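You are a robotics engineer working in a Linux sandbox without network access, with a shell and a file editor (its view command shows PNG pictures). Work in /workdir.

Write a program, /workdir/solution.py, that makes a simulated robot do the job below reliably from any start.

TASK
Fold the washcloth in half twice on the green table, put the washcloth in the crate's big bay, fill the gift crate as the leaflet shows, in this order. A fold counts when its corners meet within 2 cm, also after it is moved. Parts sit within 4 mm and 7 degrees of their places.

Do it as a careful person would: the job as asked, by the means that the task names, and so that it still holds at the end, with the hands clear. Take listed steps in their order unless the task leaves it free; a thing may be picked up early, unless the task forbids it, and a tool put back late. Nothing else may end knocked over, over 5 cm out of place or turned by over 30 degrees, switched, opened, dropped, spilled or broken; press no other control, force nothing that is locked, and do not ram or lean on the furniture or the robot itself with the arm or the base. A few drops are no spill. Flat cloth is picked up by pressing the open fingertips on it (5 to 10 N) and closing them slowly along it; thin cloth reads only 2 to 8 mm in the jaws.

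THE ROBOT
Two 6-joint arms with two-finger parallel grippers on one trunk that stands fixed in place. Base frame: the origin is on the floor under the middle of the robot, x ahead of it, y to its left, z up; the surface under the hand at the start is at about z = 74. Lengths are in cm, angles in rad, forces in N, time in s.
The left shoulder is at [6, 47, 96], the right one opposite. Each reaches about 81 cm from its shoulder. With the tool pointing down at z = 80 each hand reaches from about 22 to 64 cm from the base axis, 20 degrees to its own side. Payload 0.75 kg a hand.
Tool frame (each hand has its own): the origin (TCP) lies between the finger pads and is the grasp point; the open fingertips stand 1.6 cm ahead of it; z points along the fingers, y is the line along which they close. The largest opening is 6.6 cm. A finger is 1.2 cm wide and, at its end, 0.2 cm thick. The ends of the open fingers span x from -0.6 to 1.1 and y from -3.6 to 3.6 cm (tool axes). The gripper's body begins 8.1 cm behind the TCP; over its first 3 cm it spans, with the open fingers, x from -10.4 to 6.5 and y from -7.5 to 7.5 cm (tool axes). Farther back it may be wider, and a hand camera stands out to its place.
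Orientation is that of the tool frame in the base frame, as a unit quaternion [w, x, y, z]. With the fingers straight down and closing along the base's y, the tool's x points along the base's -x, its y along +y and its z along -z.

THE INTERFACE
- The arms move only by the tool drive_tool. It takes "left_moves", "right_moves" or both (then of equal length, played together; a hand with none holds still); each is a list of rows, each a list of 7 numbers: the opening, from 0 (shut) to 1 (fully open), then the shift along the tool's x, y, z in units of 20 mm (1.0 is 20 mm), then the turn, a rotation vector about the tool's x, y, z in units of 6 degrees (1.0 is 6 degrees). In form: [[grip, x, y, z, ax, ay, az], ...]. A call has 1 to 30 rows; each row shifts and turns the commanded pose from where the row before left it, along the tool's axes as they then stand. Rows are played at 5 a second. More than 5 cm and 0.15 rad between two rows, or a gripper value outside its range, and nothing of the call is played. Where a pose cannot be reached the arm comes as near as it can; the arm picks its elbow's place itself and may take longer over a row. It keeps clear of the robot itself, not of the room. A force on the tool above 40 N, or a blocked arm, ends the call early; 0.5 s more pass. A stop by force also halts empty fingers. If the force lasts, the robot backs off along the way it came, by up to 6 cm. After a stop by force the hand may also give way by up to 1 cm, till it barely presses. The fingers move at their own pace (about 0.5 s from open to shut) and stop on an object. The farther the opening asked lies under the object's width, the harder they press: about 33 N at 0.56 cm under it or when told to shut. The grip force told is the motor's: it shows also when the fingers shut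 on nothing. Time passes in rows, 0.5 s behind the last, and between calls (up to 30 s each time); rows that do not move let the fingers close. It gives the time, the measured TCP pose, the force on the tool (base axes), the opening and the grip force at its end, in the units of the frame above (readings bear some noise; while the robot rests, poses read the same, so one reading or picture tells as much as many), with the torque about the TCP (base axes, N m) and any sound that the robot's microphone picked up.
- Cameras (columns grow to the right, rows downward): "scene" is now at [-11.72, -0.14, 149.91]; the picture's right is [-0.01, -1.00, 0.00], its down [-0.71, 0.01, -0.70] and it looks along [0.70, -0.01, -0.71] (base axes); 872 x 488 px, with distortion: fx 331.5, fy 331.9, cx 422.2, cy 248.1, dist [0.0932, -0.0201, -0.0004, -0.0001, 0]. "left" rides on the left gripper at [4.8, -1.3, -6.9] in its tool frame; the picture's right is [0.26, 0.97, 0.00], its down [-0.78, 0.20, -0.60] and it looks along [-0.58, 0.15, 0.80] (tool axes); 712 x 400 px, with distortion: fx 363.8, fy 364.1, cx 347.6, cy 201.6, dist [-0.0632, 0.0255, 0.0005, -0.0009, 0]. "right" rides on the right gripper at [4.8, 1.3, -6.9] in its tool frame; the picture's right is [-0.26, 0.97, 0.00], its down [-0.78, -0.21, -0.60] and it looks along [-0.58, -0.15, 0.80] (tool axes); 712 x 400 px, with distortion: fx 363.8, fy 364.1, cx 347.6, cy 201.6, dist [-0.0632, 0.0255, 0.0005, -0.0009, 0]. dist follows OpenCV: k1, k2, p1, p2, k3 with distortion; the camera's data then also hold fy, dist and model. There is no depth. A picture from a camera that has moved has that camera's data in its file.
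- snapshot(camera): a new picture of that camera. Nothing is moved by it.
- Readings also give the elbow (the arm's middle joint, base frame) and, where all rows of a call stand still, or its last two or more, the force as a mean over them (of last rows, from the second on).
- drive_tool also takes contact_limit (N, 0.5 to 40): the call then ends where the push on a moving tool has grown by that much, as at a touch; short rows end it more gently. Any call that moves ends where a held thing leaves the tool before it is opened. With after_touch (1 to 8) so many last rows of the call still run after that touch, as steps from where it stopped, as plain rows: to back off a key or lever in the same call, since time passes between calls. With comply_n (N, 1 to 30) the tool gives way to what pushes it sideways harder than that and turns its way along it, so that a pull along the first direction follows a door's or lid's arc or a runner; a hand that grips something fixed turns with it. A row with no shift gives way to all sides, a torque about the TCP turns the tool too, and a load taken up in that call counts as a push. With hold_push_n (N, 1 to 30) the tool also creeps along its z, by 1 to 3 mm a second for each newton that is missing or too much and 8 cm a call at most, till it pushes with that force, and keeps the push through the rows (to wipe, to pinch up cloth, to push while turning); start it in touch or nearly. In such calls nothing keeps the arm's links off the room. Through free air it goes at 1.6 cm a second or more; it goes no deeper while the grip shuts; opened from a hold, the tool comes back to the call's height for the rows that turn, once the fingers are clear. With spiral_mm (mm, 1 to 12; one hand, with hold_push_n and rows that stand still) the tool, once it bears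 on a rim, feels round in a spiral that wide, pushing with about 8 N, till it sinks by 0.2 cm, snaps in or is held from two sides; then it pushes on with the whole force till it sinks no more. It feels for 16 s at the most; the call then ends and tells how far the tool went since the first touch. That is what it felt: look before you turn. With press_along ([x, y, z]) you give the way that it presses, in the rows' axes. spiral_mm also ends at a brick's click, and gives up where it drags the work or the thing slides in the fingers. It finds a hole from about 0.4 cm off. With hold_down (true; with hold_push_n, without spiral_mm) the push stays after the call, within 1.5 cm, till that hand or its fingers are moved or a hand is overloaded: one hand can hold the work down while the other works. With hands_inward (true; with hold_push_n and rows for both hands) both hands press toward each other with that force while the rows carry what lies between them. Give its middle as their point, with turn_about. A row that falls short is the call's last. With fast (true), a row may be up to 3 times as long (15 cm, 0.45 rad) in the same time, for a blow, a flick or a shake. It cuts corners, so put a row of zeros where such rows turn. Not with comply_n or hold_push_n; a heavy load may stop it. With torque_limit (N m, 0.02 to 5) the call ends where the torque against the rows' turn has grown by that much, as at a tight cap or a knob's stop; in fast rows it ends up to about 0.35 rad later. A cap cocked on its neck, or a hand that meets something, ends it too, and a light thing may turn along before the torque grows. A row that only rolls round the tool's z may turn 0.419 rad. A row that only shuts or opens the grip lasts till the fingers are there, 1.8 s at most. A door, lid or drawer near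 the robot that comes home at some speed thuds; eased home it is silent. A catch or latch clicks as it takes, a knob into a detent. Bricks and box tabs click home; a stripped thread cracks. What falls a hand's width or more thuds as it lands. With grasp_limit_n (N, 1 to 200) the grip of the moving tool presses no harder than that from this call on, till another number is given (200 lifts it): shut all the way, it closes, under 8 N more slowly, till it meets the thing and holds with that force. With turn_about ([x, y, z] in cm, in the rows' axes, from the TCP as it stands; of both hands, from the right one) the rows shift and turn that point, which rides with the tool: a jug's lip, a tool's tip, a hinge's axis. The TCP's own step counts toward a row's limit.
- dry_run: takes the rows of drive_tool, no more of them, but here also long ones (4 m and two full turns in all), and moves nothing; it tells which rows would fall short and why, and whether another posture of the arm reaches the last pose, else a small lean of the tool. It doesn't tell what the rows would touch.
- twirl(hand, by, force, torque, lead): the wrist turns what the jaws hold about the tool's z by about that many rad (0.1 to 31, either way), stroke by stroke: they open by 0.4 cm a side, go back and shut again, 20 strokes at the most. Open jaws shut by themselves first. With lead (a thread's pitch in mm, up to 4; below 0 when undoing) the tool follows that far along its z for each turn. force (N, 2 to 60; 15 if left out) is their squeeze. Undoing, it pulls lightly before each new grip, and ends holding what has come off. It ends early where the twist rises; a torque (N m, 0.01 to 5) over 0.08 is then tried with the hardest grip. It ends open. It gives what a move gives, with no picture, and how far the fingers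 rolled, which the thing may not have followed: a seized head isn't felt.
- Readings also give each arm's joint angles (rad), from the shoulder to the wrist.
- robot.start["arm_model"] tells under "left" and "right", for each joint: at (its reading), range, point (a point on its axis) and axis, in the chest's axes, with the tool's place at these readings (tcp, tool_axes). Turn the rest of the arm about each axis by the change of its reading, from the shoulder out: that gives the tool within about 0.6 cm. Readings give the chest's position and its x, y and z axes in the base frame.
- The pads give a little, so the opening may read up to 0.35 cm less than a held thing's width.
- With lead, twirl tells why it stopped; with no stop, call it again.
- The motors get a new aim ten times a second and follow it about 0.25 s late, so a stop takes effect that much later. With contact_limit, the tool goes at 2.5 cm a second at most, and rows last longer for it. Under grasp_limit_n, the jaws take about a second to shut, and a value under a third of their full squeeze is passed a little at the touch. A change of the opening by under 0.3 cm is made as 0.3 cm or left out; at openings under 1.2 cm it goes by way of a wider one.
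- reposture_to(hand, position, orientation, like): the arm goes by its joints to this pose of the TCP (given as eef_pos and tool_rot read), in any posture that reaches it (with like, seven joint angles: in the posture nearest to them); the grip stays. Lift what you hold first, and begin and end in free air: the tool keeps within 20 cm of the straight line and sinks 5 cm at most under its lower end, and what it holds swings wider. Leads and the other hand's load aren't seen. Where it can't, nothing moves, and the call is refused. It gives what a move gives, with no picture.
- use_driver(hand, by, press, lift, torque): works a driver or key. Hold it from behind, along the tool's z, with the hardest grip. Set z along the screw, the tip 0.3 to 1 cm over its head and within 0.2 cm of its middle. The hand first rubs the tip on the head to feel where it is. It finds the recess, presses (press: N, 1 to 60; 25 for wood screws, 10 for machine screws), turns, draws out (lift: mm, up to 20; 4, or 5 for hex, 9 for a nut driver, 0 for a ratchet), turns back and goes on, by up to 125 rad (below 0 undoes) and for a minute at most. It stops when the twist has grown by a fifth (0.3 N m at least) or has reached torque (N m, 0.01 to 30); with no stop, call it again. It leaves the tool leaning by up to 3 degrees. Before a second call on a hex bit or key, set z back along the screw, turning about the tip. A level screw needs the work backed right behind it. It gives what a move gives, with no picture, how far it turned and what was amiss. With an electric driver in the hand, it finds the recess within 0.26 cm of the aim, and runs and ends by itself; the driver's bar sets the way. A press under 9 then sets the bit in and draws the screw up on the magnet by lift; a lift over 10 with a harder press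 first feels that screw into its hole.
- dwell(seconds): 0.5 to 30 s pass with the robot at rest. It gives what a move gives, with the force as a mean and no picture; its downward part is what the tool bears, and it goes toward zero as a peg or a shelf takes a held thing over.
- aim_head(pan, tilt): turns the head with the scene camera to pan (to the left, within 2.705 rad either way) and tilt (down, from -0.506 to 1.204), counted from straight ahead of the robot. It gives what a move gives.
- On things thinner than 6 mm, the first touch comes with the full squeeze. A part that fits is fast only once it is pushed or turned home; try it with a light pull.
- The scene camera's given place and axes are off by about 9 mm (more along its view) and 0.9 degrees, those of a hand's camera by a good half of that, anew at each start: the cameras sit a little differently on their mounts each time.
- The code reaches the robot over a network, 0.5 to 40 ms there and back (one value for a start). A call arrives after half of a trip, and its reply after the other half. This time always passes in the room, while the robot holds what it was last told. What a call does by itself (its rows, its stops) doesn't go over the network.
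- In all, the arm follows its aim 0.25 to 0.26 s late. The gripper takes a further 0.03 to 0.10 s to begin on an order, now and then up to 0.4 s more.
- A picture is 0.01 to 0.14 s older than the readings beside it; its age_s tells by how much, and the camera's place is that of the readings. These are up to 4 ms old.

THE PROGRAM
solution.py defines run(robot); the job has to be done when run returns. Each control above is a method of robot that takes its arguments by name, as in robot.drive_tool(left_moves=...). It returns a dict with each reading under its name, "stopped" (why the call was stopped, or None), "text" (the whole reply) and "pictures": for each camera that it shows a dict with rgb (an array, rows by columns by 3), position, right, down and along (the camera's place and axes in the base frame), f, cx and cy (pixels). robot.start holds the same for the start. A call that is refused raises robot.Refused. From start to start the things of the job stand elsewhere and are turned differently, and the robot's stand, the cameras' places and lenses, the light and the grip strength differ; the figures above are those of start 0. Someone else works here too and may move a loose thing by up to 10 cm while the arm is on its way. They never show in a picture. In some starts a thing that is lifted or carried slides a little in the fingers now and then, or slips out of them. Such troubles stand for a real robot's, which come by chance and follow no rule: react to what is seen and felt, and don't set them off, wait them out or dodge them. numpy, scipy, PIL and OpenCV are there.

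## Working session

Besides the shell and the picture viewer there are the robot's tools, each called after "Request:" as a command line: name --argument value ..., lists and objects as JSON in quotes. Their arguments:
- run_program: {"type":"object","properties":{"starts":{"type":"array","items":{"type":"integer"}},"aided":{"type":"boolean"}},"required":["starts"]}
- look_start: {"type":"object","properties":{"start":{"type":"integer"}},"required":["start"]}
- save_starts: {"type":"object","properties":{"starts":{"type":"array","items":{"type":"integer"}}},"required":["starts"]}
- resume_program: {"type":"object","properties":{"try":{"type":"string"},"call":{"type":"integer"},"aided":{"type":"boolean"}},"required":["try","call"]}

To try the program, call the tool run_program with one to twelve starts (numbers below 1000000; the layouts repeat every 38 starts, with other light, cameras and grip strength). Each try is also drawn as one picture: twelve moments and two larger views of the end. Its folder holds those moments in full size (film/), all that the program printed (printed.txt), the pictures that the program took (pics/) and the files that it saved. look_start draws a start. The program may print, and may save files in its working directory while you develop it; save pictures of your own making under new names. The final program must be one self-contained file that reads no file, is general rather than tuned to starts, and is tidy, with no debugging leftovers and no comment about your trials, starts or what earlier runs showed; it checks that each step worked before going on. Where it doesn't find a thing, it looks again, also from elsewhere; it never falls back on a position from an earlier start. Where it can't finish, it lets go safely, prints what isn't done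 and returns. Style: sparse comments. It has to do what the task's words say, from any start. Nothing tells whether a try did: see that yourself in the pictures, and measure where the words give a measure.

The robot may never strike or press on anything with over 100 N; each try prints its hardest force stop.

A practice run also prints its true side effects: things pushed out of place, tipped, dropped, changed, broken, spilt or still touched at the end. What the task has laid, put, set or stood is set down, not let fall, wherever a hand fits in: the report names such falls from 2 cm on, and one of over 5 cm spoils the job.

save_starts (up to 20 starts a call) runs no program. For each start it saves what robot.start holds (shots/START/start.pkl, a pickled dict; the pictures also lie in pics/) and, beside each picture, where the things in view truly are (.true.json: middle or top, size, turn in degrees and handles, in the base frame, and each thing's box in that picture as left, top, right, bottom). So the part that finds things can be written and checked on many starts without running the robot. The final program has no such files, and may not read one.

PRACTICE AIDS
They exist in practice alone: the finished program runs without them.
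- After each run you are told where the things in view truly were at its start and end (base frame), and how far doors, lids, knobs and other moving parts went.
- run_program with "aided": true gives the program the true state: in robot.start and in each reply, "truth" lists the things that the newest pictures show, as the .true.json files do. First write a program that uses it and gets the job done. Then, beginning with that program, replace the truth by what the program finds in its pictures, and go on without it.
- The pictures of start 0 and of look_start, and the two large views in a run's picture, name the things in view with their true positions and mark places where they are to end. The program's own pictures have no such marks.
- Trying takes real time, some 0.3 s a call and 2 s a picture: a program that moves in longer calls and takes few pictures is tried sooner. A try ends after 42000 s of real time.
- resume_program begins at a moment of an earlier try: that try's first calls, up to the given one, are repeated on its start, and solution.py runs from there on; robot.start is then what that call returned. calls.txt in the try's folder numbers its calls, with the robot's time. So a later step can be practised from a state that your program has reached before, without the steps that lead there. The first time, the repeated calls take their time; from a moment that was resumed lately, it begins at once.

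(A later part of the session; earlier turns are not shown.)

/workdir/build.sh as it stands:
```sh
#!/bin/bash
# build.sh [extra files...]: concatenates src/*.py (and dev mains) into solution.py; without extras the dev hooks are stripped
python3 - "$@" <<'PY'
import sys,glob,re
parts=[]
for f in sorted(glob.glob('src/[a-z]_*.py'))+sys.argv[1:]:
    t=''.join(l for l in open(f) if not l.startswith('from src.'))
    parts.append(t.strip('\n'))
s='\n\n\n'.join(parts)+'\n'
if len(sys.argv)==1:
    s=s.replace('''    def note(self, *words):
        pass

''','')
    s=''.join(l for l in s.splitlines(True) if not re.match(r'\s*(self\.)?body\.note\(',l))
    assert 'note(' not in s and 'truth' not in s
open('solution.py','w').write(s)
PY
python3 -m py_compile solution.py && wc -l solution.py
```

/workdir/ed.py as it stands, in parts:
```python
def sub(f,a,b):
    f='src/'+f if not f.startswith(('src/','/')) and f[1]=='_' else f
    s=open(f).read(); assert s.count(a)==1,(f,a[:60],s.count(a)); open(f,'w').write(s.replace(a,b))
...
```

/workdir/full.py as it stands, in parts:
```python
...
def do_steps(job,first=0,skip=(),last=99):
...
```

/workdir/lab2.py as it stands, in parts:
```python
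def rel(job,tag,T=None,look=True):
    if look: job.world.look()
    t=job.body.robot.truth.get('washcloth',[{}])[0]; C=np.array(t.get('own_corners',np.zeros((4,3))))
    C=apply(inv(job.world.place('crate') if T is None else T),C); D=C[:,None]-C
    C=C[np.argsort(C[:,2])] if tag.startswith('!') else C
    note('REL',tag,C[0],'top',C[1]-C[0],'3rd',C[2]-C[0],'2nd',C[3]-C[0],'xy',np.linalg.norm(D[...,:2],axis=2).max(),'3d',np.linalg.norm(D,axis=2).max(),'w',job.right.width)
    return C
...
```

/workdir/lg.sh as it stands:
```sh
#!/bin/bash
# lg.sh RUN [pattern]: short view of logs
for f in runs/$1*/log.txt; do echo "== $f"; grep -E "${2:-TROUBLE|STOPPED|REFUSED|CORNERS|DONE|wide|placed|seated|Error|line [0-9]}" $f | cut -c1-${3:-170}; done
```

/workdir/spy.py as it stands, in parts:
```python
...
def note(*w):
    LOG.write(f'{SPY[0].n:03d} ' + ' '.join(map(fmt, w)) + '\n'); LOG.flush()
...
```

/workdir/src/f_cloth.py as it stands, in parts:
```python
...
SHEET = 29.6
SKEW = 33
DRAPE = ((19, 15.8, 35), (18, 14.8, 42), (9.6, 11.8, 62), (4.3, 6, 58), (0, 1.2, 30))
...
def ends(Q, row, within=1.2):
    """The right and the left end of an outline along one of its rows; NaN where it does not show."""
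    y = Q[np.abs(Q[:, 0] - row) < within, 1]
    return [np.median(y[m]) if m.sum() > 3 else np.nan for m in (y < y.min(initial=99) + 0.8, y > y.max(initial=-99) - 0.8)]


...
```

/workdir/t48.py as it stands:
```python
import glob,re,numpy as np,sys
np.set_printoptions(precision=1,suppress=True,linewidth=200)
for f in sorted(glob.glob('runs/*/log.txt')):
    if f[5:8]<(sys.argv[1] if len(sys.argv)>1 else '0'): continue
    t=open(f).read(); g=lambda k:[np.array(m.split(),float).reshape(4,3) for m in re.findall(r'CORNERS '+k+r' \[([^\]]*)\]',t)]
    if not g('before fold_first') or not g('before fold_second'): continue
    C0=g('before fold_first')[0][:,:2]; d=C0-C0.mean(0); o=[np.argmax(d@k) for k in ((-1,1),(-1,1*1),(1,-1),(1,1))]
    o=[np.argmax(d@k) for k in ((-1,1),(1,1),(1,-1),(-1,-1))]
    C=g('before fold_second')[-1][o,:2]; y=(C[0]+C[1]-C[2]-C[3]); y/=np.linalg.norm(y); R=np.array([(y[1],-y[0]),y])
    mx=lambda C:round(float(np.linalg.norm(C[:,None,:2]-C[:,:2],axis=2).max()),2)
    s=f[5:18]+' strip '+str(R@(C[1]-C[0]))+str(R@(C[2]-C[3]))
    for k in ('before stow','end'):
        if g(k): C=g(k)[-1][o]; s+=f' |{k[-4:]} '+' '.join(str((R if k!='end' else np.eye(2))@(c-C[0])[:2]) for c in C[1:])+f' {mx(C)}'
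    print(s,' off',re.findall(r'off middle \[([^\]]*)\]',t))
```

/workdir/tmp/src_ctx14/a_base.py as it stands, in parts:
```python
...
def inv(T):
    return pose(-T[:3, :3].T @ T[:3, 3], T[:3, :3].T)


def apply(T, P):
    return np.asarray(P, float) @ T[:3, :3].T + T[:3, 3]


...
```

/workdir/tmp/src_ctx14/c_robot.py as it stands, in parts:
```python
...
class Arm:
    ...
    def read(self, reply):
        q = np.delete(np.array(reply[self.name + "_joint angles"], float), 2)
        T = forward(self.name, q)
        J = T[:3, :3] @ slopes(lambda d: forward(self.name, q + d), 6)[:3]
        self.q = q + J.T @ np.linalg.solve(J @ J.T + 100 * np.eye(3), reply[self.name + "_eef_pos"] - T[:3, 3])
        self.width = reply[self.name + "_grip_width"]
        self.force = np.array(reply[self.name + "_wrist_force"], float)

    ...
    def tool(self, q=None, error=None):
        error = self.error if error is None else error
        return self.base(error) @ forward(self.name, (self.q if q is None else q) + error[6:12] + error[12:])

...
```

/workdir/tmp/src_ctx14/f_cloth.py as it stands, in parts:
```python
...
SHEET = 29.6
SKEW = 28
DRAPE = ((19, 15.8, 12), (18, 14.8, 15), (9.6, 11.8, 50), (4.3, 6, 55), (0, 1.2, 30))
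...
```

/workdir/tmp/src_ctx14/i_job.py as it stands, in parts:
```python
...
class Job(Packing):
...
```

Request:
run_program --starts '[52,39,58,45,60,71]' --aided true

```text
start 52: the program ran to its end; ended at 131 s after 86 calls; force stops 0; side effects: none; picture: runs/087_start52/film.png
truly, at the start (base frame, cm): washcloth middle [40.6, 7.0, 74.4], its own corners [[26.1, 22.1, 74.3], [25.3, -7.4, 74.3], [54.6, -7.9, 74.4], [55.9, 21.0, 74.3]], 100% lying open; green table top [65.5, -3.0, 74.0], turned -90.0 degrees; crate's big bay top [38.3, -23.3, 74.6], turned -90.0 degrees; long divider middle [38.8, 35.3, 76.5], turned -59.0 degrees; short divider middle [33.3, 35.7, 76.5], turned -59.0 degrees; short divider middle [29.4, 33.4, 76.5], turned -59.0 degrees; gift card middle [36.8, 25.7, 77.2], turned -59.0 degrees; bath oil bottle middle [58.4, -38.6, 78.9], turned 176.0 degrees; bath foam bottle middle [59.2, -47.2, 78.9], turned 171.0 degrees; bath salt jar middle [64.5, -13.5, 77.7], turned -125.0 degrees; body scrub jar middle [62.3, -23.5, 77.7], turned 150.0 degrees; body butter jar middle [53.4, -20.8, 77.2], turned -75.0 degrees; clay mask jar middle [71.8, -46.3, 77.2], turned -25.0 degrees; gift crate middle [38.0, -30.0, 76.6], turned -90.0 degrees; divider rack middle [34.9, 33.0, 74.7], turned -59.0 degrees
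truly, at the end (base frame, cm): washcloth middle [40.0, -21.0, 76.0], its own corners [[46.7, -13.8, 75.9], [46.5, -15.3, 77.2], [46.9, -14.0, 76.9], [47.0, -14.2, 76.3]], 24% lying open; green table top [65.5, -3.0, 74.0], turned -90.0 degrees; crate's big bay top [38.3, -23.3, 74.6], turned -90.0 degrees; long divider middle [38.8, 35.3, 76.5], turned -59.0 degrees; short divider middle [33.3, 35.7, 76.5], turned -59.0 degrees; short divider middle [29.4, 33.4, 76.5], turned -59.0 degrees; gift card middle [36.8, 25.7, 77.2], turned -59.0 degrees; bath oil bottle middle [58.4, -38.6, 78.9], turned 176.0 degrees; bath foam bottle middle [59.2, -47.2, 78.9], turned 171.0 degrees; bath salt jar middle [64.5, -13.5, 77.7], turned -125.0 degrees; body scrub jar middle [62.3, -23.5, 77.7], turned 150.0 degrees; body butter jar middle [53.4, -20.8, 77.2], turned -75.0 degrees; clay mask jar middle [71.8, -46.3, 77.2], turned -25.0 degrees; divider rack middle [34.9, 33.0, 74.7], turned -59.0 degrees; gift crate middle [38.0, -30.0, 76.6], turned -90.0 degrees

start 39: the program ran to its end; ended at 130 s after 83 calls; force stops 0; side effects: none; picture: runs/087_start39/film.png
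truly, at the start (base frame, cm): washcloth middle [42.2, 5.2, 74.4], its own corners [[27.4, 20.0, 74.3], [27.2, -9.4, 74.3], [56.5, -9.3, 74.4], [57.2, 19.6, 74.3]], 100% lying open; green table top [65.5, -3.0, 74.0], turned -90.0 degrees; crate's big bay top [38.3, -23.3, 74.6], turned -90.0 degrees; long divider middle [45.6, 32.4, 76.5], turned -94.0 degrees; short divider middle [41.3, 36.0, 76.5], turned -94.0 degrees; short divider middle [36.8, 36.3, 76.5], turned -94.0 degrees; gift card middle [38.3, 25.7, 77.2], turned -94.0 degrees; bath oil bottle middle [66.1, -30.2, 78.9], turned -20.0 degrees; bath foam bottle middle [55.2, -48.0, 78.9], turned 92.0 degrees; bath salt jar middle [75.2, -31.2, 77.7], turned 9.0 degrees; body scrub jar middle [67.7, -40.3, 77.7], turned 106.0 degrees; body butter jar middle [62.2, -20.0, 77.2], turned 94.0 degrees; clay mask jar middle [67.8, -52.2, 77.2], turned 135.0 degrees; lane divider middle [61.0, -80.5, 76.9], turned -90.0 degrees; lane divider middle [61.0, -85.5, 76.9], turned -90.0 degrees; divider rack middle [41.1, 32.8, 74.7], turned -94.0 degrees
truly, at the end (base frame, cm): washcloth middle [39.9, -20.7, 76.0], its own corners [[46.3, -14.3, 75.2], [46.6, -14.6, 77.6], [47.2, -14.1, 77.1], [47.0, -13.8, 76.6]], 23% lying open; green table top [65.5, -3.0, 74.0], turned -90.0 degrees; crate's big bay top [38.3, -23.3, 74.6], turned -90.0 degrees; long divider middle [45.6, 32.4, 76.5], turned -94.0 degrees; short divider middle [41.3, 36.0, 76.5], turned -94.0 degrees; short divider middle [36.8, 36.3, 76.5], turned -94.0 degrees; gift card middle [38.3, 25.7, 77.2], turned -94.0 degrees; bath oil bottle middle [66.1, -30.2, 78.9], turned -20.0 degrees; bath foam bottle middle [55.2, -48.0, 78.9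], turned 92.0 degrees; bath salt jar middle [75.2, -31.2, 77.7], turned 9.0 degrees; body scrub jar middle [67.7, -40.3, 77.7], turned 106.0 degrees; body butter jar middle [62.2, -20.0, 77.2], turned 94.0 degrees; clay mask jar middle [67.8, -52.2, 77.2], turned 135.0 degrees; gift crate middle [38.0, -30.0, 76.6], turned -90.0 degrees; divider rack middle [41.1, 32.8, 74.7], turned -94.0 degrees

start 58: the program ran to its end; ended at 149 s after 92 calls; force stops 0; side effects: none; picture: runs/087_start58/film.png
truly, at the start (base frame, cm): washcloth middle [45.9, 6.7, 74.4], its own corners [[31.1, 21.4, 74.3], [31.2, -8.2, 74.3], [60.5, -7.6, 74.4], [60.5, 21.4, 74.3]], 98% lying open; green table top [65.5, -3.0, 74.0], turned -90.0 degrees; crate's big bay top [38.3, -23.3, 74.6], turned -90.0 degrees; long divider middle [43.2, 33.6, 76.5], turned -70.0 degrees; short divider middle [37.9, 35.1, 76.5], turned -70.0 degrees; short divider middle [33.7, 33.5, 76.5], turned -70.0 degrees; gift card middle [39.5, 24.6, 77.2], turned -70.0 degrees; bath oil bottle middle [71.5, -27.5, 78.9], turned -86.0 degrees; bath foam bottle middle [52.9, -38.7, 78.9], turned -7.0 degrees; bath salt jar middle [61.2, -17.3, 77.7], turned -144.0 degrees; body scrub jar middle [51.7, -52.2, 77.7], turned 165.0 degrees; body butter jar middle [56.2, -27.7, 77.2], turned -59.0 degrees; clay mask jar middle [63.3, -37.9, 77.2], turned -173.0 degrees; gift crate middle [38.0, -30.0, 76.6], turned -90.0 degrees; divider rack middle [39.0, 32.1, 74.7], turned -70.0 degrees
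truly, at the end (base frame, cm): washcloth middle [39.8, -23.6, 75.9], its own corners [[47.0, -17.6, 74.9], [46.9, -17.2, 76.7], [47.1, -16.9, 76.1], [46.4, -16.3, 75.9]], 24% lying open; green table top [65.5, -3.0, 74.0], turned -90.0 degrees; crate's big bay top [38.4, -25.9, 74.6], turned -90.0 degrees; long divider middle [43.2, 33.6, 76.5], turned -70.0 degrees; short divider middle [37.9, 35.1, 76.5], turned -70.0 degrees; short divider middle [33.7, 33.5, 76.5], turned -70.0 degrees; gift card middle [39.5, 24.6, 77.2], turned -70.0 degrees; bath oil bottle middle [71.5, -27.5, 78.9], turned -86.0 degrees; bath foam bottle middle [52.9, -38.7, 78.9], turned -7.0 degrees; bath salt jar middle [61.2, -17.3, 77.7], turned -144.0 degrees; body scrub jar middle [51.7, -52.2, 77.7], turned 165.0 degrees; body butter jar middle [56.2, -27.7, 77.2], turned -59.0 degrees; clay mask jar middle [63.3, -37.9, 77.2], turned -173.0 degrees; gift crate middle [38.2, -32.6, 76.6], turned -90.0 degrees; divider rack middle [39.0, 32.1, 74.7], turned -70.0 degrees

start 45: the program ran to its end; ended at 137 s after 85 calls; force stops 0; side effects: none; picture: runs/087_start45/film.png
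truly, at the start (base frame, cm): washcloth middle [44.1, 5.8, 74.4], its own corners [[30.1, 21.3, 74.3], [28.4, -8.0, 74.3], [57.6, -9.6, 74.4], [59.8, 19.3, 74.3]], 99% lying open; green table top [65.5, -3.0, 74.0], turned -90.0 degrees; crate's big bay top [38.3, -23.3, 74.6], turned -90.0 degrees; long divider middle [42.9, 42.4, 76.5], turned -65.0 degrees; short divider middle [37.5, 43.5, 76.5], turned -65.0 degrees; short divider middle [33.4, 41.6, 76.5], turned -65.0 degrees; gift card middle [39.8, 33.1, 77.2], turned -65.0 degrees; bath oil bottle middle [61.0, -46.8, 78.9], turned -49.0 degrees; bath foam bottle middle [70.5, -36.5, 78.9], turned 21.0 degrees; bath salt jar middle [56.7, -24.8, 77.7], turned 173.0 degrees; body scrub jar middle [59.0, -14.4, 77.7], turned -98.0 degrees; body butter jar middle [57.5, -37.6, 77.2], turned 106.0 degrees; clay mask jar middle [66.8, -24.6, 77.2], turned 41.0 degrees; divider rack middle [38.8, 40.6, 74.7], turned -65.0 degrees; lane divider middle [61.0, -80.5, 76.9], turned -90.0 degrees; lane divider middle [61.0, -85.5, 76.9], turned -90.0 degrees
truly, at the end (base frame, cm): washcloth middle [40.3, -21.1, 75.8], its own corners [[46.3, -13.8, 75.1], [47.5, -15.2, 76.9], [47.2, -13.9, 76.5], [47.3, -13.8, 75.9]], 24% lying open; green table top [65.5, -3.0, 74.0], turned -90.0 degrees; crate's big bay top [38.3, -23.3, 74.6], turned -90.0 degrees; long divider middle [42.9, 42.4, 76.5], turned -65.0 degrees; short divider middle [37.5, 43.5, 76.5], turned -65.0 degrees; short divider middle [33.4, 41.6, 76.5], turned -65.0 degrees; gift card middle [39.8, 33.1, 77.2], turned -65.0 degrees; bath oil bottle middle [61.0, -46.8, 78.9], turned -49.0 degrees; bath foam bottle middle [70.5, -36.5, 78.9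], turned 21.0 degrees; bath salt jar middle [56.7, -24.8, 77.7], turned 173.0 degrees; body scrub jar middle [59.0, -14.4, 77.7], turned -98.0 degrees; body butter jar middle [57.5, -37.6, 77.2], turned 106.0 degrees; clay mask jar middle [66.8, -24.6, 77.2], turned 41.0 degrees; divider rack middle [38.8, 40.6, 74.7], turned -65.0 degrees; gift crate middle [38.0, -30.0, 76.6], turned -90.0 degrees

start 60: the program ran to its end; ended at 133 s after 80 calls; force stops 0; side effects: none; picture: runs/087_start60/film.png
truly, at the start (base frame, cm): washcloth middle [49.3, -3.7, 74.4], its own corners [[34.2, 10.8, 74.3], [34.6, -18.6, 74.3], [63.9, -17.9, 74.4], [64.0, 11.0, 74.3]], 99% lying open; green table top [65.5, -13.0, 74.0], turned -90.0 degrees; crate's big bay top [38.3, -33.3, 74.6], turned -90.0 degrees; long divider middle [36.4, 27.9, 76.5], turned -101.0 degrees; short divider middle [32.6, 31.8, 76.5], turned -101.0 degrees; short divider middle [28.2, 32.7, 76.5], turned -101.0 degrees; gift card middle [28.5, 22.0, 77.2], turned -101.0 degrees; bath oil bottle middle [59.9, -41.3, 78.9], turned 122.0 degrees; bath foam bottle middle [54.7, -24.3, 78.9], turned -126.0 degrees; bath salt jar middle [61.3, -50.5, 77.7], turned 163.0 degrees; body scrub jar middle [72.2, -50.0, 77.7], turned 180.0 degrees; body butter jar middle [62.5, -30.7, 77.2], turned 4.0 degrees; clay mask jar middle [73.9, -35.3, 77.2], turned -101.0 degrees; divider rack middle [32.0, 28.7, 74.7], turned -101.0 degrees
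truly, at the end (base frame, cm): washcloth middle [40.2, -30.9, 76.0], its own corners [[46.6, -24.8, 74.9], [46.7, -24.0, 76.6], [47.2, -23.9, 76.0], [47.0, -23.9, 75.4]], 23% lying open; green table top [65.5, -13.0, 74.0], turned -90.0 degrees; crate's big bay top [38.3, -33.3, 74.6], turned -90.0 degrees; long divider middle [36.4, 27.9, 76.5], turned -101.0 degrees; short divider middle [32.6, 31.8, 76.5], turned -101.0 degrees; short divider middle [28.2, 32.7, 76.5], turned -101.0 degrees; gift card middle [28.5, 22.0, 77.2], turned -101.0 degrees; bath oil bottle middle [59.9, -41.3, 78.9], turned 122.0 degrees; bath foam bottle middle [54.7, -24.3, 78.9], turned -126.0 degrees; bath salt jar middle [61.3, -50.5, 77.7], turned 163.0 degrees; body scrub jar middle [72.2, -50.0, 77.7], turned 180.0 degrees; body butter jar middle [62.5, -30.7, 77.2], turned 4.0 degrees; clay mask jar middle [73.9, -35.3, 77.2], turned -101.0 degrees; gift crate middle [38.0, -40.0, 76.6], turned -90.0 degrees; divider rack middle [32.0, 28.7, 74.7], turned -101.0 degrees

start 71: the program ran to its end; ended at 148 s after 91 calls; force stops 0; side effects: none; picture: runs/087_start71/film.png
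truly, at the start (base frame, cm): washcloth middle [47.9, 0.6, 74.4], its own corners [[34.6, 16.3, 75.9], [31.7, -12.7, 74.3], [60.9, -15.2, 74.4], [64.0, 13.6, 74.3]], 99% lying open; green table top [70.5, -8.0, 74.0], turned -90.0 degrees; crate's big bay top [43.3, -28.3, 74.6], turned -90.0 degrees; long divider middle [42.7, 27.0, 76.5], turned -85.0 degrees; short divider middle [37.9, 29.8, 76.5], turned -85.0 degrees; short divider middle [33.5, 29.4, 76.5], turned -85.0 degrees; gift card middle [36.7, 19.2, 77.2], turned -85.0 degrees; bath oil bottle middle [76.4, -52.7, 78.9], turned -46.0 degrees; bath foam bottle middle [62.2, -45.5, 78.9], turned -86.0 degrees; bath salt jar middle [75.2, -39.9, 77.7], turned -126.0 degrees; body scrub jar middle [65.9, -33.8, 77.7], turned 144.0 degrees; body butter jar middle [59.9, -22.0, 77.2], turned -65.0 degrees; clay mask jar middle [71.1, -20.1, 77.2], turned 122.0 degrees; divider rack middle [38.2, 26.6, 74.7], turned -85.0 degrees
truly, at the end (base frame, cm): washcloth middle [45.4, -26.7, 76.2], its own corners [[52.0, -20.0, 77.2], [50.2, -20.9, 78.7], [51.6, -20.9, 78.0], [51.7, -20.0, 79.1]], 24% lying open; green table top [70.5, -8.0, 74.0], turned -90.0 degrees; crate's big bay top [43.3, -29.5, 74.6], turned -90.0 degrees; long divider middle [42.7, 27.0, 76.5], turned -85.0 degrees; short divider middle [37.9, 29.8, 76.5], turned -85.0 degrees; short divider middle [33.5, 29.4, 76.5], turned -85.0 degrees; gift card middle [36.7, 19.2, 77.2], turned -85.0 degrees; bath oil bottle middle [76.4, -52.7, 78.9], turned -46.0 degrees; bath foam bottle middle [62.2, -45.5, 78.9], turned -86.0 degrees; bath salt jar middle [75.2, -39.9, 77.7], turned -126.0 degrees; body scrub jar middle [65.9, -33.8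, 77.7], turned 144.0 degrees; body butter jar middle [59.9, -22.0, 77.2], turned -65.0 degrees; clay mask jar middle [71.1, -20.1, 77.2], turned 122.0 degrees; gift crate middle [43.1, -36.2, 76.6], turned -90.0 degrees; divider rack middle [38.2, 26.6, 74.7], turned -85.0 degrees
```

```bash
cd /workdir; python3 t48.py 087; ./lg.sh 087 "drawn|crease|trailing|REL|lifted" 170
```

```text
087_start39/l strip [0.7 1.3][0.6 1.2] |stow [0.7 1.3] [0.6 1.3] [-0.2  0.6] 1.53 |end [0.7 0.5] [0.9 0.2] [ 0.3 -0.3] 0.92  off ['0.13 0.47']
087_start45/l strip [0.7 1.2][0.1 1.3] |stow [0.7 0.9] [0.4 0.7] [ 0.7 -1.1] 2.0 |end [1. 0.] [ 0.9 -0.1] [ 1.2 -1.4] 1.84  off ['-0.03  0.24']
087_start52/l strip [1.3 0.9][0.2 0.9] |stow [1.2 0.6] [1.  0.7] [ 0.8 -0.8] 1.6 |end [ 0.3 -0.4] [ 0.2 -0.2] [-0.2 -1.5] 1.51  off ['-0.11  0.12']
087_start58/l strip [-0.1  1.5][-0.   1.6] |stow [-0.1  1.5] [0.6 0.6] [0.2 0.3] 1.5 |end [-0.6  1.3] [0.1 0.7] [-0.1  0.4] 1.43  off ['0.13 0.05']
087_start60/l strip [-0.8  1.9][0.7 2.1] |stow [-0.8  2. ] [-0.7  1.9] [-2.8 -7.5] 9.71 |end [0.4 0.9] [0.6 0.9] [0.1 0.8] 1.08  off ['0.08 0.26']
087_start71/l strip [0.3 1.6][0.5 1.7] |stow [0.3 1.6] [ 0.5 -0.4] [-0.2 -0.6] 2.21 |end [-0.3  0. ] [-0.4 -0.9] [-1.8 -0.9] 2.01  off ['0.18 0.47']
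== runs/087_start39/log.txt
032 lifted None (0.55 0.37)
048 lifted None (0.85)
050 drawn [ 0.29  2.72  0.    0.    0.   -0.04] 1.11 -15.56 0.03 0.42
052 crease high -0.06 15.11
072 lifted None (1.18)
077 trailing [ 8.46 27.8   1.3 ] 17.58
079 REL held [ 8.5  15.76  1.3 ] top [0.1 0.2 2.5] 3rd [0.9 0.4 1.9] 2nd [0.7 0.6 1.3] xy 0.98 3d 2.51 w 1.15
083 REL end [ 8.5  15.86  1.2 ] top [ 0.3 -0.3  2.4] 3rd [0.9 0.2 1.9] 2nd [0.7 0.5 1.4] xy 0.92 3d 2.44 w 6.44
== runs/087_start45/log.txt
034 lifted None (0.50 0.50)
051 lifted None (0.62)
053 drawn [-0.19  2.41  0.    0.    0.   -0.01] 1.08 -15.47 0.03 0.30
055 crease high -0.41 15.34
074 lifted None (1.30)
079 trailing [ 8.16 28.96  1.3 ] 20.11
081 REL held [ 7.79 16.36  1.2 ] top [ 0.71 -1.5   1.7 ] 3rd [ 0.7 -0.1  1.3] 2nd [0.8 0.  0.8] xy 1.66 3d 2.37 w 1.26
085 REL end [ 7.79 16.36  1.1 ] top [ 1.21 -1.39  1.8 ] 3rd [ 0.9  -0.09  1.4 ] 2nd [1.   0.01 0.8 ] xy 1.84 3d 2.58 w 6.37
== runs/087_start52/log.txt
032 lifted None (0.40 0.40)
050 lifted None (0.65)
052 drawn [-0.31  2.23  0.    0.    0.   -0.03] 1.05 -15.33 0.07 0.18
054 crease high -0.34 15.22
075 lifted None (1.20)
080 trailing [ 8.9  29.24  1.3 ] 20.53
082 REL held [ 8.65 16.36  1.9 ] top [-0.5 -1.5  1.3] 3rd [ 0.  -0.2  1. ] 2nd [ 0.3 -0.4  0.3] xy 1.58 3d 2.05 w 1.12
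086 REL end [ 8.64 16.36  1.9 ] top [-0.2 -1.5  1.3] 3rd [ 0.2 -0.2  1. ] 2nd [ 0.3 -0.4  0.4] xy 1.51 3d 1.99 w 6.44
== runs/087_start58/log.txt
038 lifted None (0.41 0.41)
062 lifted None (0.88)
064 drawn [ 0.34  2.06  0.    0.    0.   -0.01] 1.11 -15.42 0.03 0.58
066 crease high 0.25 15.34
081 lifted None (1.43)
086 trailing [ 9.24 27.6   1.3 ] 19.27
088 REL held [ 8.35 15.18  0.9 ] top [-0.3  0.4  1.8] 3rd [0.  0.6 1.2] 2nd [-0.59  1.3   1.  ] xy 1.43 3d 1.87 w 1.36
092 REL end [ 8.35 15.18  0.9 ] top [-0.1  0.4  1.8] 3rd [0.11 0.7  1.2 ] 2nd [-0.59  1.3   1.  ] xy 1.43 3d 1.85 w 6.36
== runs/087_start60/log.txt
034 lifted None (0.38 0.51)
052 lifted None (1.12)
054 drawn [-0.08 -0.18  0.    0.    0.   -0.01] 1.08 -15.63 0.04 0.48
056 crease high 0.55 15.63
069 lifted None (1.50)
074 trailing [ 6.77 29.02  1.3 ] 18.71
076 REL held [ 8.56 14.94  1.  ] top [-0.4  1.   3.1] 3rd [0.4 1.  1.7] 2nd [0.3 1.  1. ] xy 1.08 3d 3.28 w 1.44
080 REL end [ 8.56 14.94  0.9 ] top [0.1 0.8 1.7] 3rd [0.6 0.9 1.1] 2nd [0.4 0.9 0.5] xy 1.08 3d 1.88 w 6.43
== runs/087_start71/log.txt
037 lifted None (0.48 0.50)
056 lifted None (0.60)
058 drawn [ 0.44  2.48  0.    0.    0.   -0.04] 1.24 -15.54 0.01 0.28
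060 crease high -1.11 15.43
062 crease high -0.43
080 lifted None (1.16)
085 trailing [ 7.37 29.55  1.3 ] 16.95
087 REL held [ 8.75 16.55  3.3 ] top [-1.7  -0.71  1.6 ] 3rd [-0.4 -0.9  0.7] 2nd [-0.3 -0.   1.8] xy 1.84 3d 2.44 w 1.10
091 REL end [ 8.76 16.55  3.2 ] top [-1.8  -0.91  1.5 ] 3rd [-0.4 -0.9  0.8] 2nd [-0.3 -0.   1.9] xy 2.01 3d 2.51 w 6.36
```

```bash
cd /workdir; echo; for r in 075 080 081 085; do ./lg.sh $r "lifted" 60 | tr '\n' ' ' | sed 's/== runs/\n/g; s/lifted None//g'; done; echo; python3 t48.py 069 | head -16 | cut -c1-150
```

```text
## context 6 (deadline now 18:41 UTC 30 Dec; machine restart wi

/075_start119/log.txt 033  (0.39 0.36) 051  (0.60) 077  (1.09) 
/075_start125/log.txt 033  (0.50 0.40) 053  (0.58) 077  (1.12) 
/075_start135/log.txt 031  (0.38 0.46) 048  (0.65) 074  (1.03) 
/075_start80/log.txt 033  (0.50 0.48) 052  (0.64) 079  (1.15) 
/080_start38/log.txt 038  (0.38 0.38) 055  (0.68) 082  (1.33) 
/080_start39/log.txt 038  (0.37 0.37) 057  (0.67) 081  (1.26) 
/080_start48/log.txt 037  (0.46 0.51) 054  (0.70) 075  (1.11) 
/080_start65/log.txt 037  (0.37 0.38) 059  (0.70) 081  (1.38) 
/081_start48/log.txt 052  (0.49 0.38) 069  (0.59) 092  (0.92) 
/081_start58/log.txt 051  (0.37 0.41) 070  (0.65) 094  (1.39) 
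/081_start65/log.txt 044  (0.38 0.48) 062  (0.61) 085  (1.26) 
/085_start38/log.txt 038  (0.42 0.42) 056  (0.65) 081  (1.41) 
/085_start39/log.txt 033  (0.37 0.37) 049  (0.63) 074  (1.04) 
/085_start41/log.txt 035  (0.47 0.36) 053  (0.63) 078  (1.08) 
/085_start46/log.txt 033  (0.38 0.40) 050  (0.64) 075  (1.36) 
/085_start52/log.txt 038  (0.40 0.38) 055  (0.84) 075  (1.31) 
069_start59/l strip [1.3 1.2][0.5 1.1] |stow [1.3 1.2] [1.5 0.2] [ 1.2 -0.6] 1.8 |end [ 0.7 -0.2] [ 1.2 -0.8] [ 1.3 -2. ] 2.39  off ['0.05 0.31']
069_start63/l strip [1.2 0.9][0.8 1.2] |stow [1.1 0.9] [1.3 0.3] [ 0.6 -0.6] 1.58 |end [0.8 0.4] [1.1 0.4] [ 1.4 -0.3] 1.43  off ['0.25 0.35']
071_start43/l strip [1.1 1.2][0.8 1.2] |stow [1.1 1.2] [1.3 0.5] [0.5 0.1] 1.64 |end [ 0.7 -0.4] [ 0.8 -1.6] [ 0.1 -2.4] 2.4  off ['0.15 0.44']
071_start49/l strip [1.1 1. ][0.9 1.2] |stow [1.1 1. ] [0.2 3.1] [0.  1.5] 3.1 |end [0.8 0.3] [0.4 1.9] [0.1 0.3] 1.94  off ['-0.01  0.31']
071_start51/l strip [0.6 1. ][0.4 1.2] |stow [0.7 1. ] [0.1 1.1] [-0.2 -0.3] 1.56 |end [0.6 0.3] [0.4 0.2] [ 0.3 -1.3] 1.63  off ['0.07 0.05']
073_start42/l strip [1.3 1. ][0.3 1.3] |stow [1.3 1. ] [0.3 1.9] [0.4 0.1] 1.92 |end [0.1 0.5] [-0.7  1. ] [-0.5 -0.7] 1.71  off ['0.39 0.23']
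073_start81/l strip [1.3 1.2][0.7 1.1] |stow [1.3 1.1] [1.4 1.5] [0.7 0.6] 2.06 |end [ 1.2 -1.3] [ 1.3 -1. ] [ 0.5 -2. ] 2.06  off ['0.15 0.49']
073_start87/l strip [1.1 1. ][0.8 1.2] |stow [1.1 1.1] [0.7 1.7] [0.5 0.7] 1.8 |end [1.3 0.9] [1.  1.5] [0.6 0.6] 1.8  off ['-0.07  0.38']
073_start97/l strip [0.7 1.2][0.6 1.4] |stow [0.8 1.2] [0.2 2. ] [-0.1  0.8] 2.02 |end [ 0.  -0.2] [-0.3  0. ] [-0.4 -1. ] 1.08  off ['0.18 0.54']
075_start119/ strip [1.2 1.1][0.7 1.1] |stow [1. 1.] [1. 1.] [ 0.5 -0.2] 1.42 |end [0.9 0.6] [0.6 0.6] [ 0.3 -0.2] 1.08  off ['0.23 0.38']
075_start125/ strip [0.4 1.1][0.4 1.4] |stow [0.4 1.2] [-0.4  1.4] [-0.8 -0.1] 1.72 |end [-0.5 -0.3] [-1.4 -0.1] [-1.1 -1.2] 1.63  off ['-0.13  0.2 ']
075_start135/ strip [1.2 1.2][0.8 1.2] |stow [1.2 1.1] [1.  1.2] [0.2 0.1] 1.63 |end [ 1.  -0.1] [ 0.9 -0.1] [ 0.1 -1. ] 1.27  off ['0.22 0.42']
075_start80/l strip [1.2 0.8][0.5 1.2] |stow [1.2 0.8] [0.1 1.5] [ 0.3 -0.4] 1.92 |end [0.1 0. ] [-0.7  0.1] [-0.5 -1.4] 1.52  off ['0.38 0.09']
080_start38/l strip [1.2 1.2][1.  1.1] |stow [1.3 0.9] [0.5 1.8] [0.1 0.3] 1.87 |end [ 0.6 -0.9] [ 0.2 -0.5] [ 0.3 -2.1] 2.12  off ['0.02 0.36']
080_start39/l strip [1.5 1.1][0.8 1.1] |stow [1.5 1. ] [0.2 1.3] [-0.4 -0. ] 2.15 |end [1.5 0.4] [0.7 0.4] [ 0.3 -0.8] 1.7  off ['0.37 0.01']
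080_start48/l strip [3.3 1.3][0.9 1.1] |stow [1.9 1.2] [3.  1.9] [2.3 0.9] 3.56 |end [2. 0.] [ 3.3 -0.1] [ 3.1 -1. ] 3.3  off ['0.06 0.08']
```

```bash
cd /workdir
cat > tmp/e.py <<'E'
from ed import *
f='f_cloth.py'
sub(f,'SKEW = 33','SKEW = 28')
E
python3 -c "exec(open('tmp/e.py').read())"
cat > m35.py <<'E'
def order4(job):
    C0=np.array(job.body.robot.truth['washcloth'][0]['own_corners'])[:,:2]; d=C0-C0.mean(0)
    return [np.argmax(d@k) for k in ((-1,1),(1,1),(1,-1),(-1,-1))]
@guarded
def run(robot):
    job=Job(robot); rl=job.release; lo=job.lay_over; ol=job.outline; o=order4(job)
    def release(arm,w,s):
        if w>6: rel(job,'held')
        rl(arm,w,s)
    def lay_over(T,row,middle):
        def outline(*a,**k):
            P=ol(*a,**k); Q=apply(inv(T),P); C=apply(inv(T),np.array(robot.truth['washcloth'][0]['own_corners'])[o])
            note('LO tip',apply(inv(T),apply(job.right.tool(),1.6*Z)),'crease',ends(Q[Q[:, 1] < middle + 4], row - 1, 4)[0] - middle,'left',ends(Q, row - 3, 2.5)[1],'true',C[:2,1],C[2],C[3])
            return P
        job.outline=outline; lo(T,row,middle); outline(1.2,bare=True); job.outline=ol
    job.release=release; job.lay_over=lay_over
    do_steps(job,last=1); rel(job,'end',None,False)
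E
./build.sh spy.py kit.py full.py lab2.py m35.py
```

```text
2426 solution.py
```

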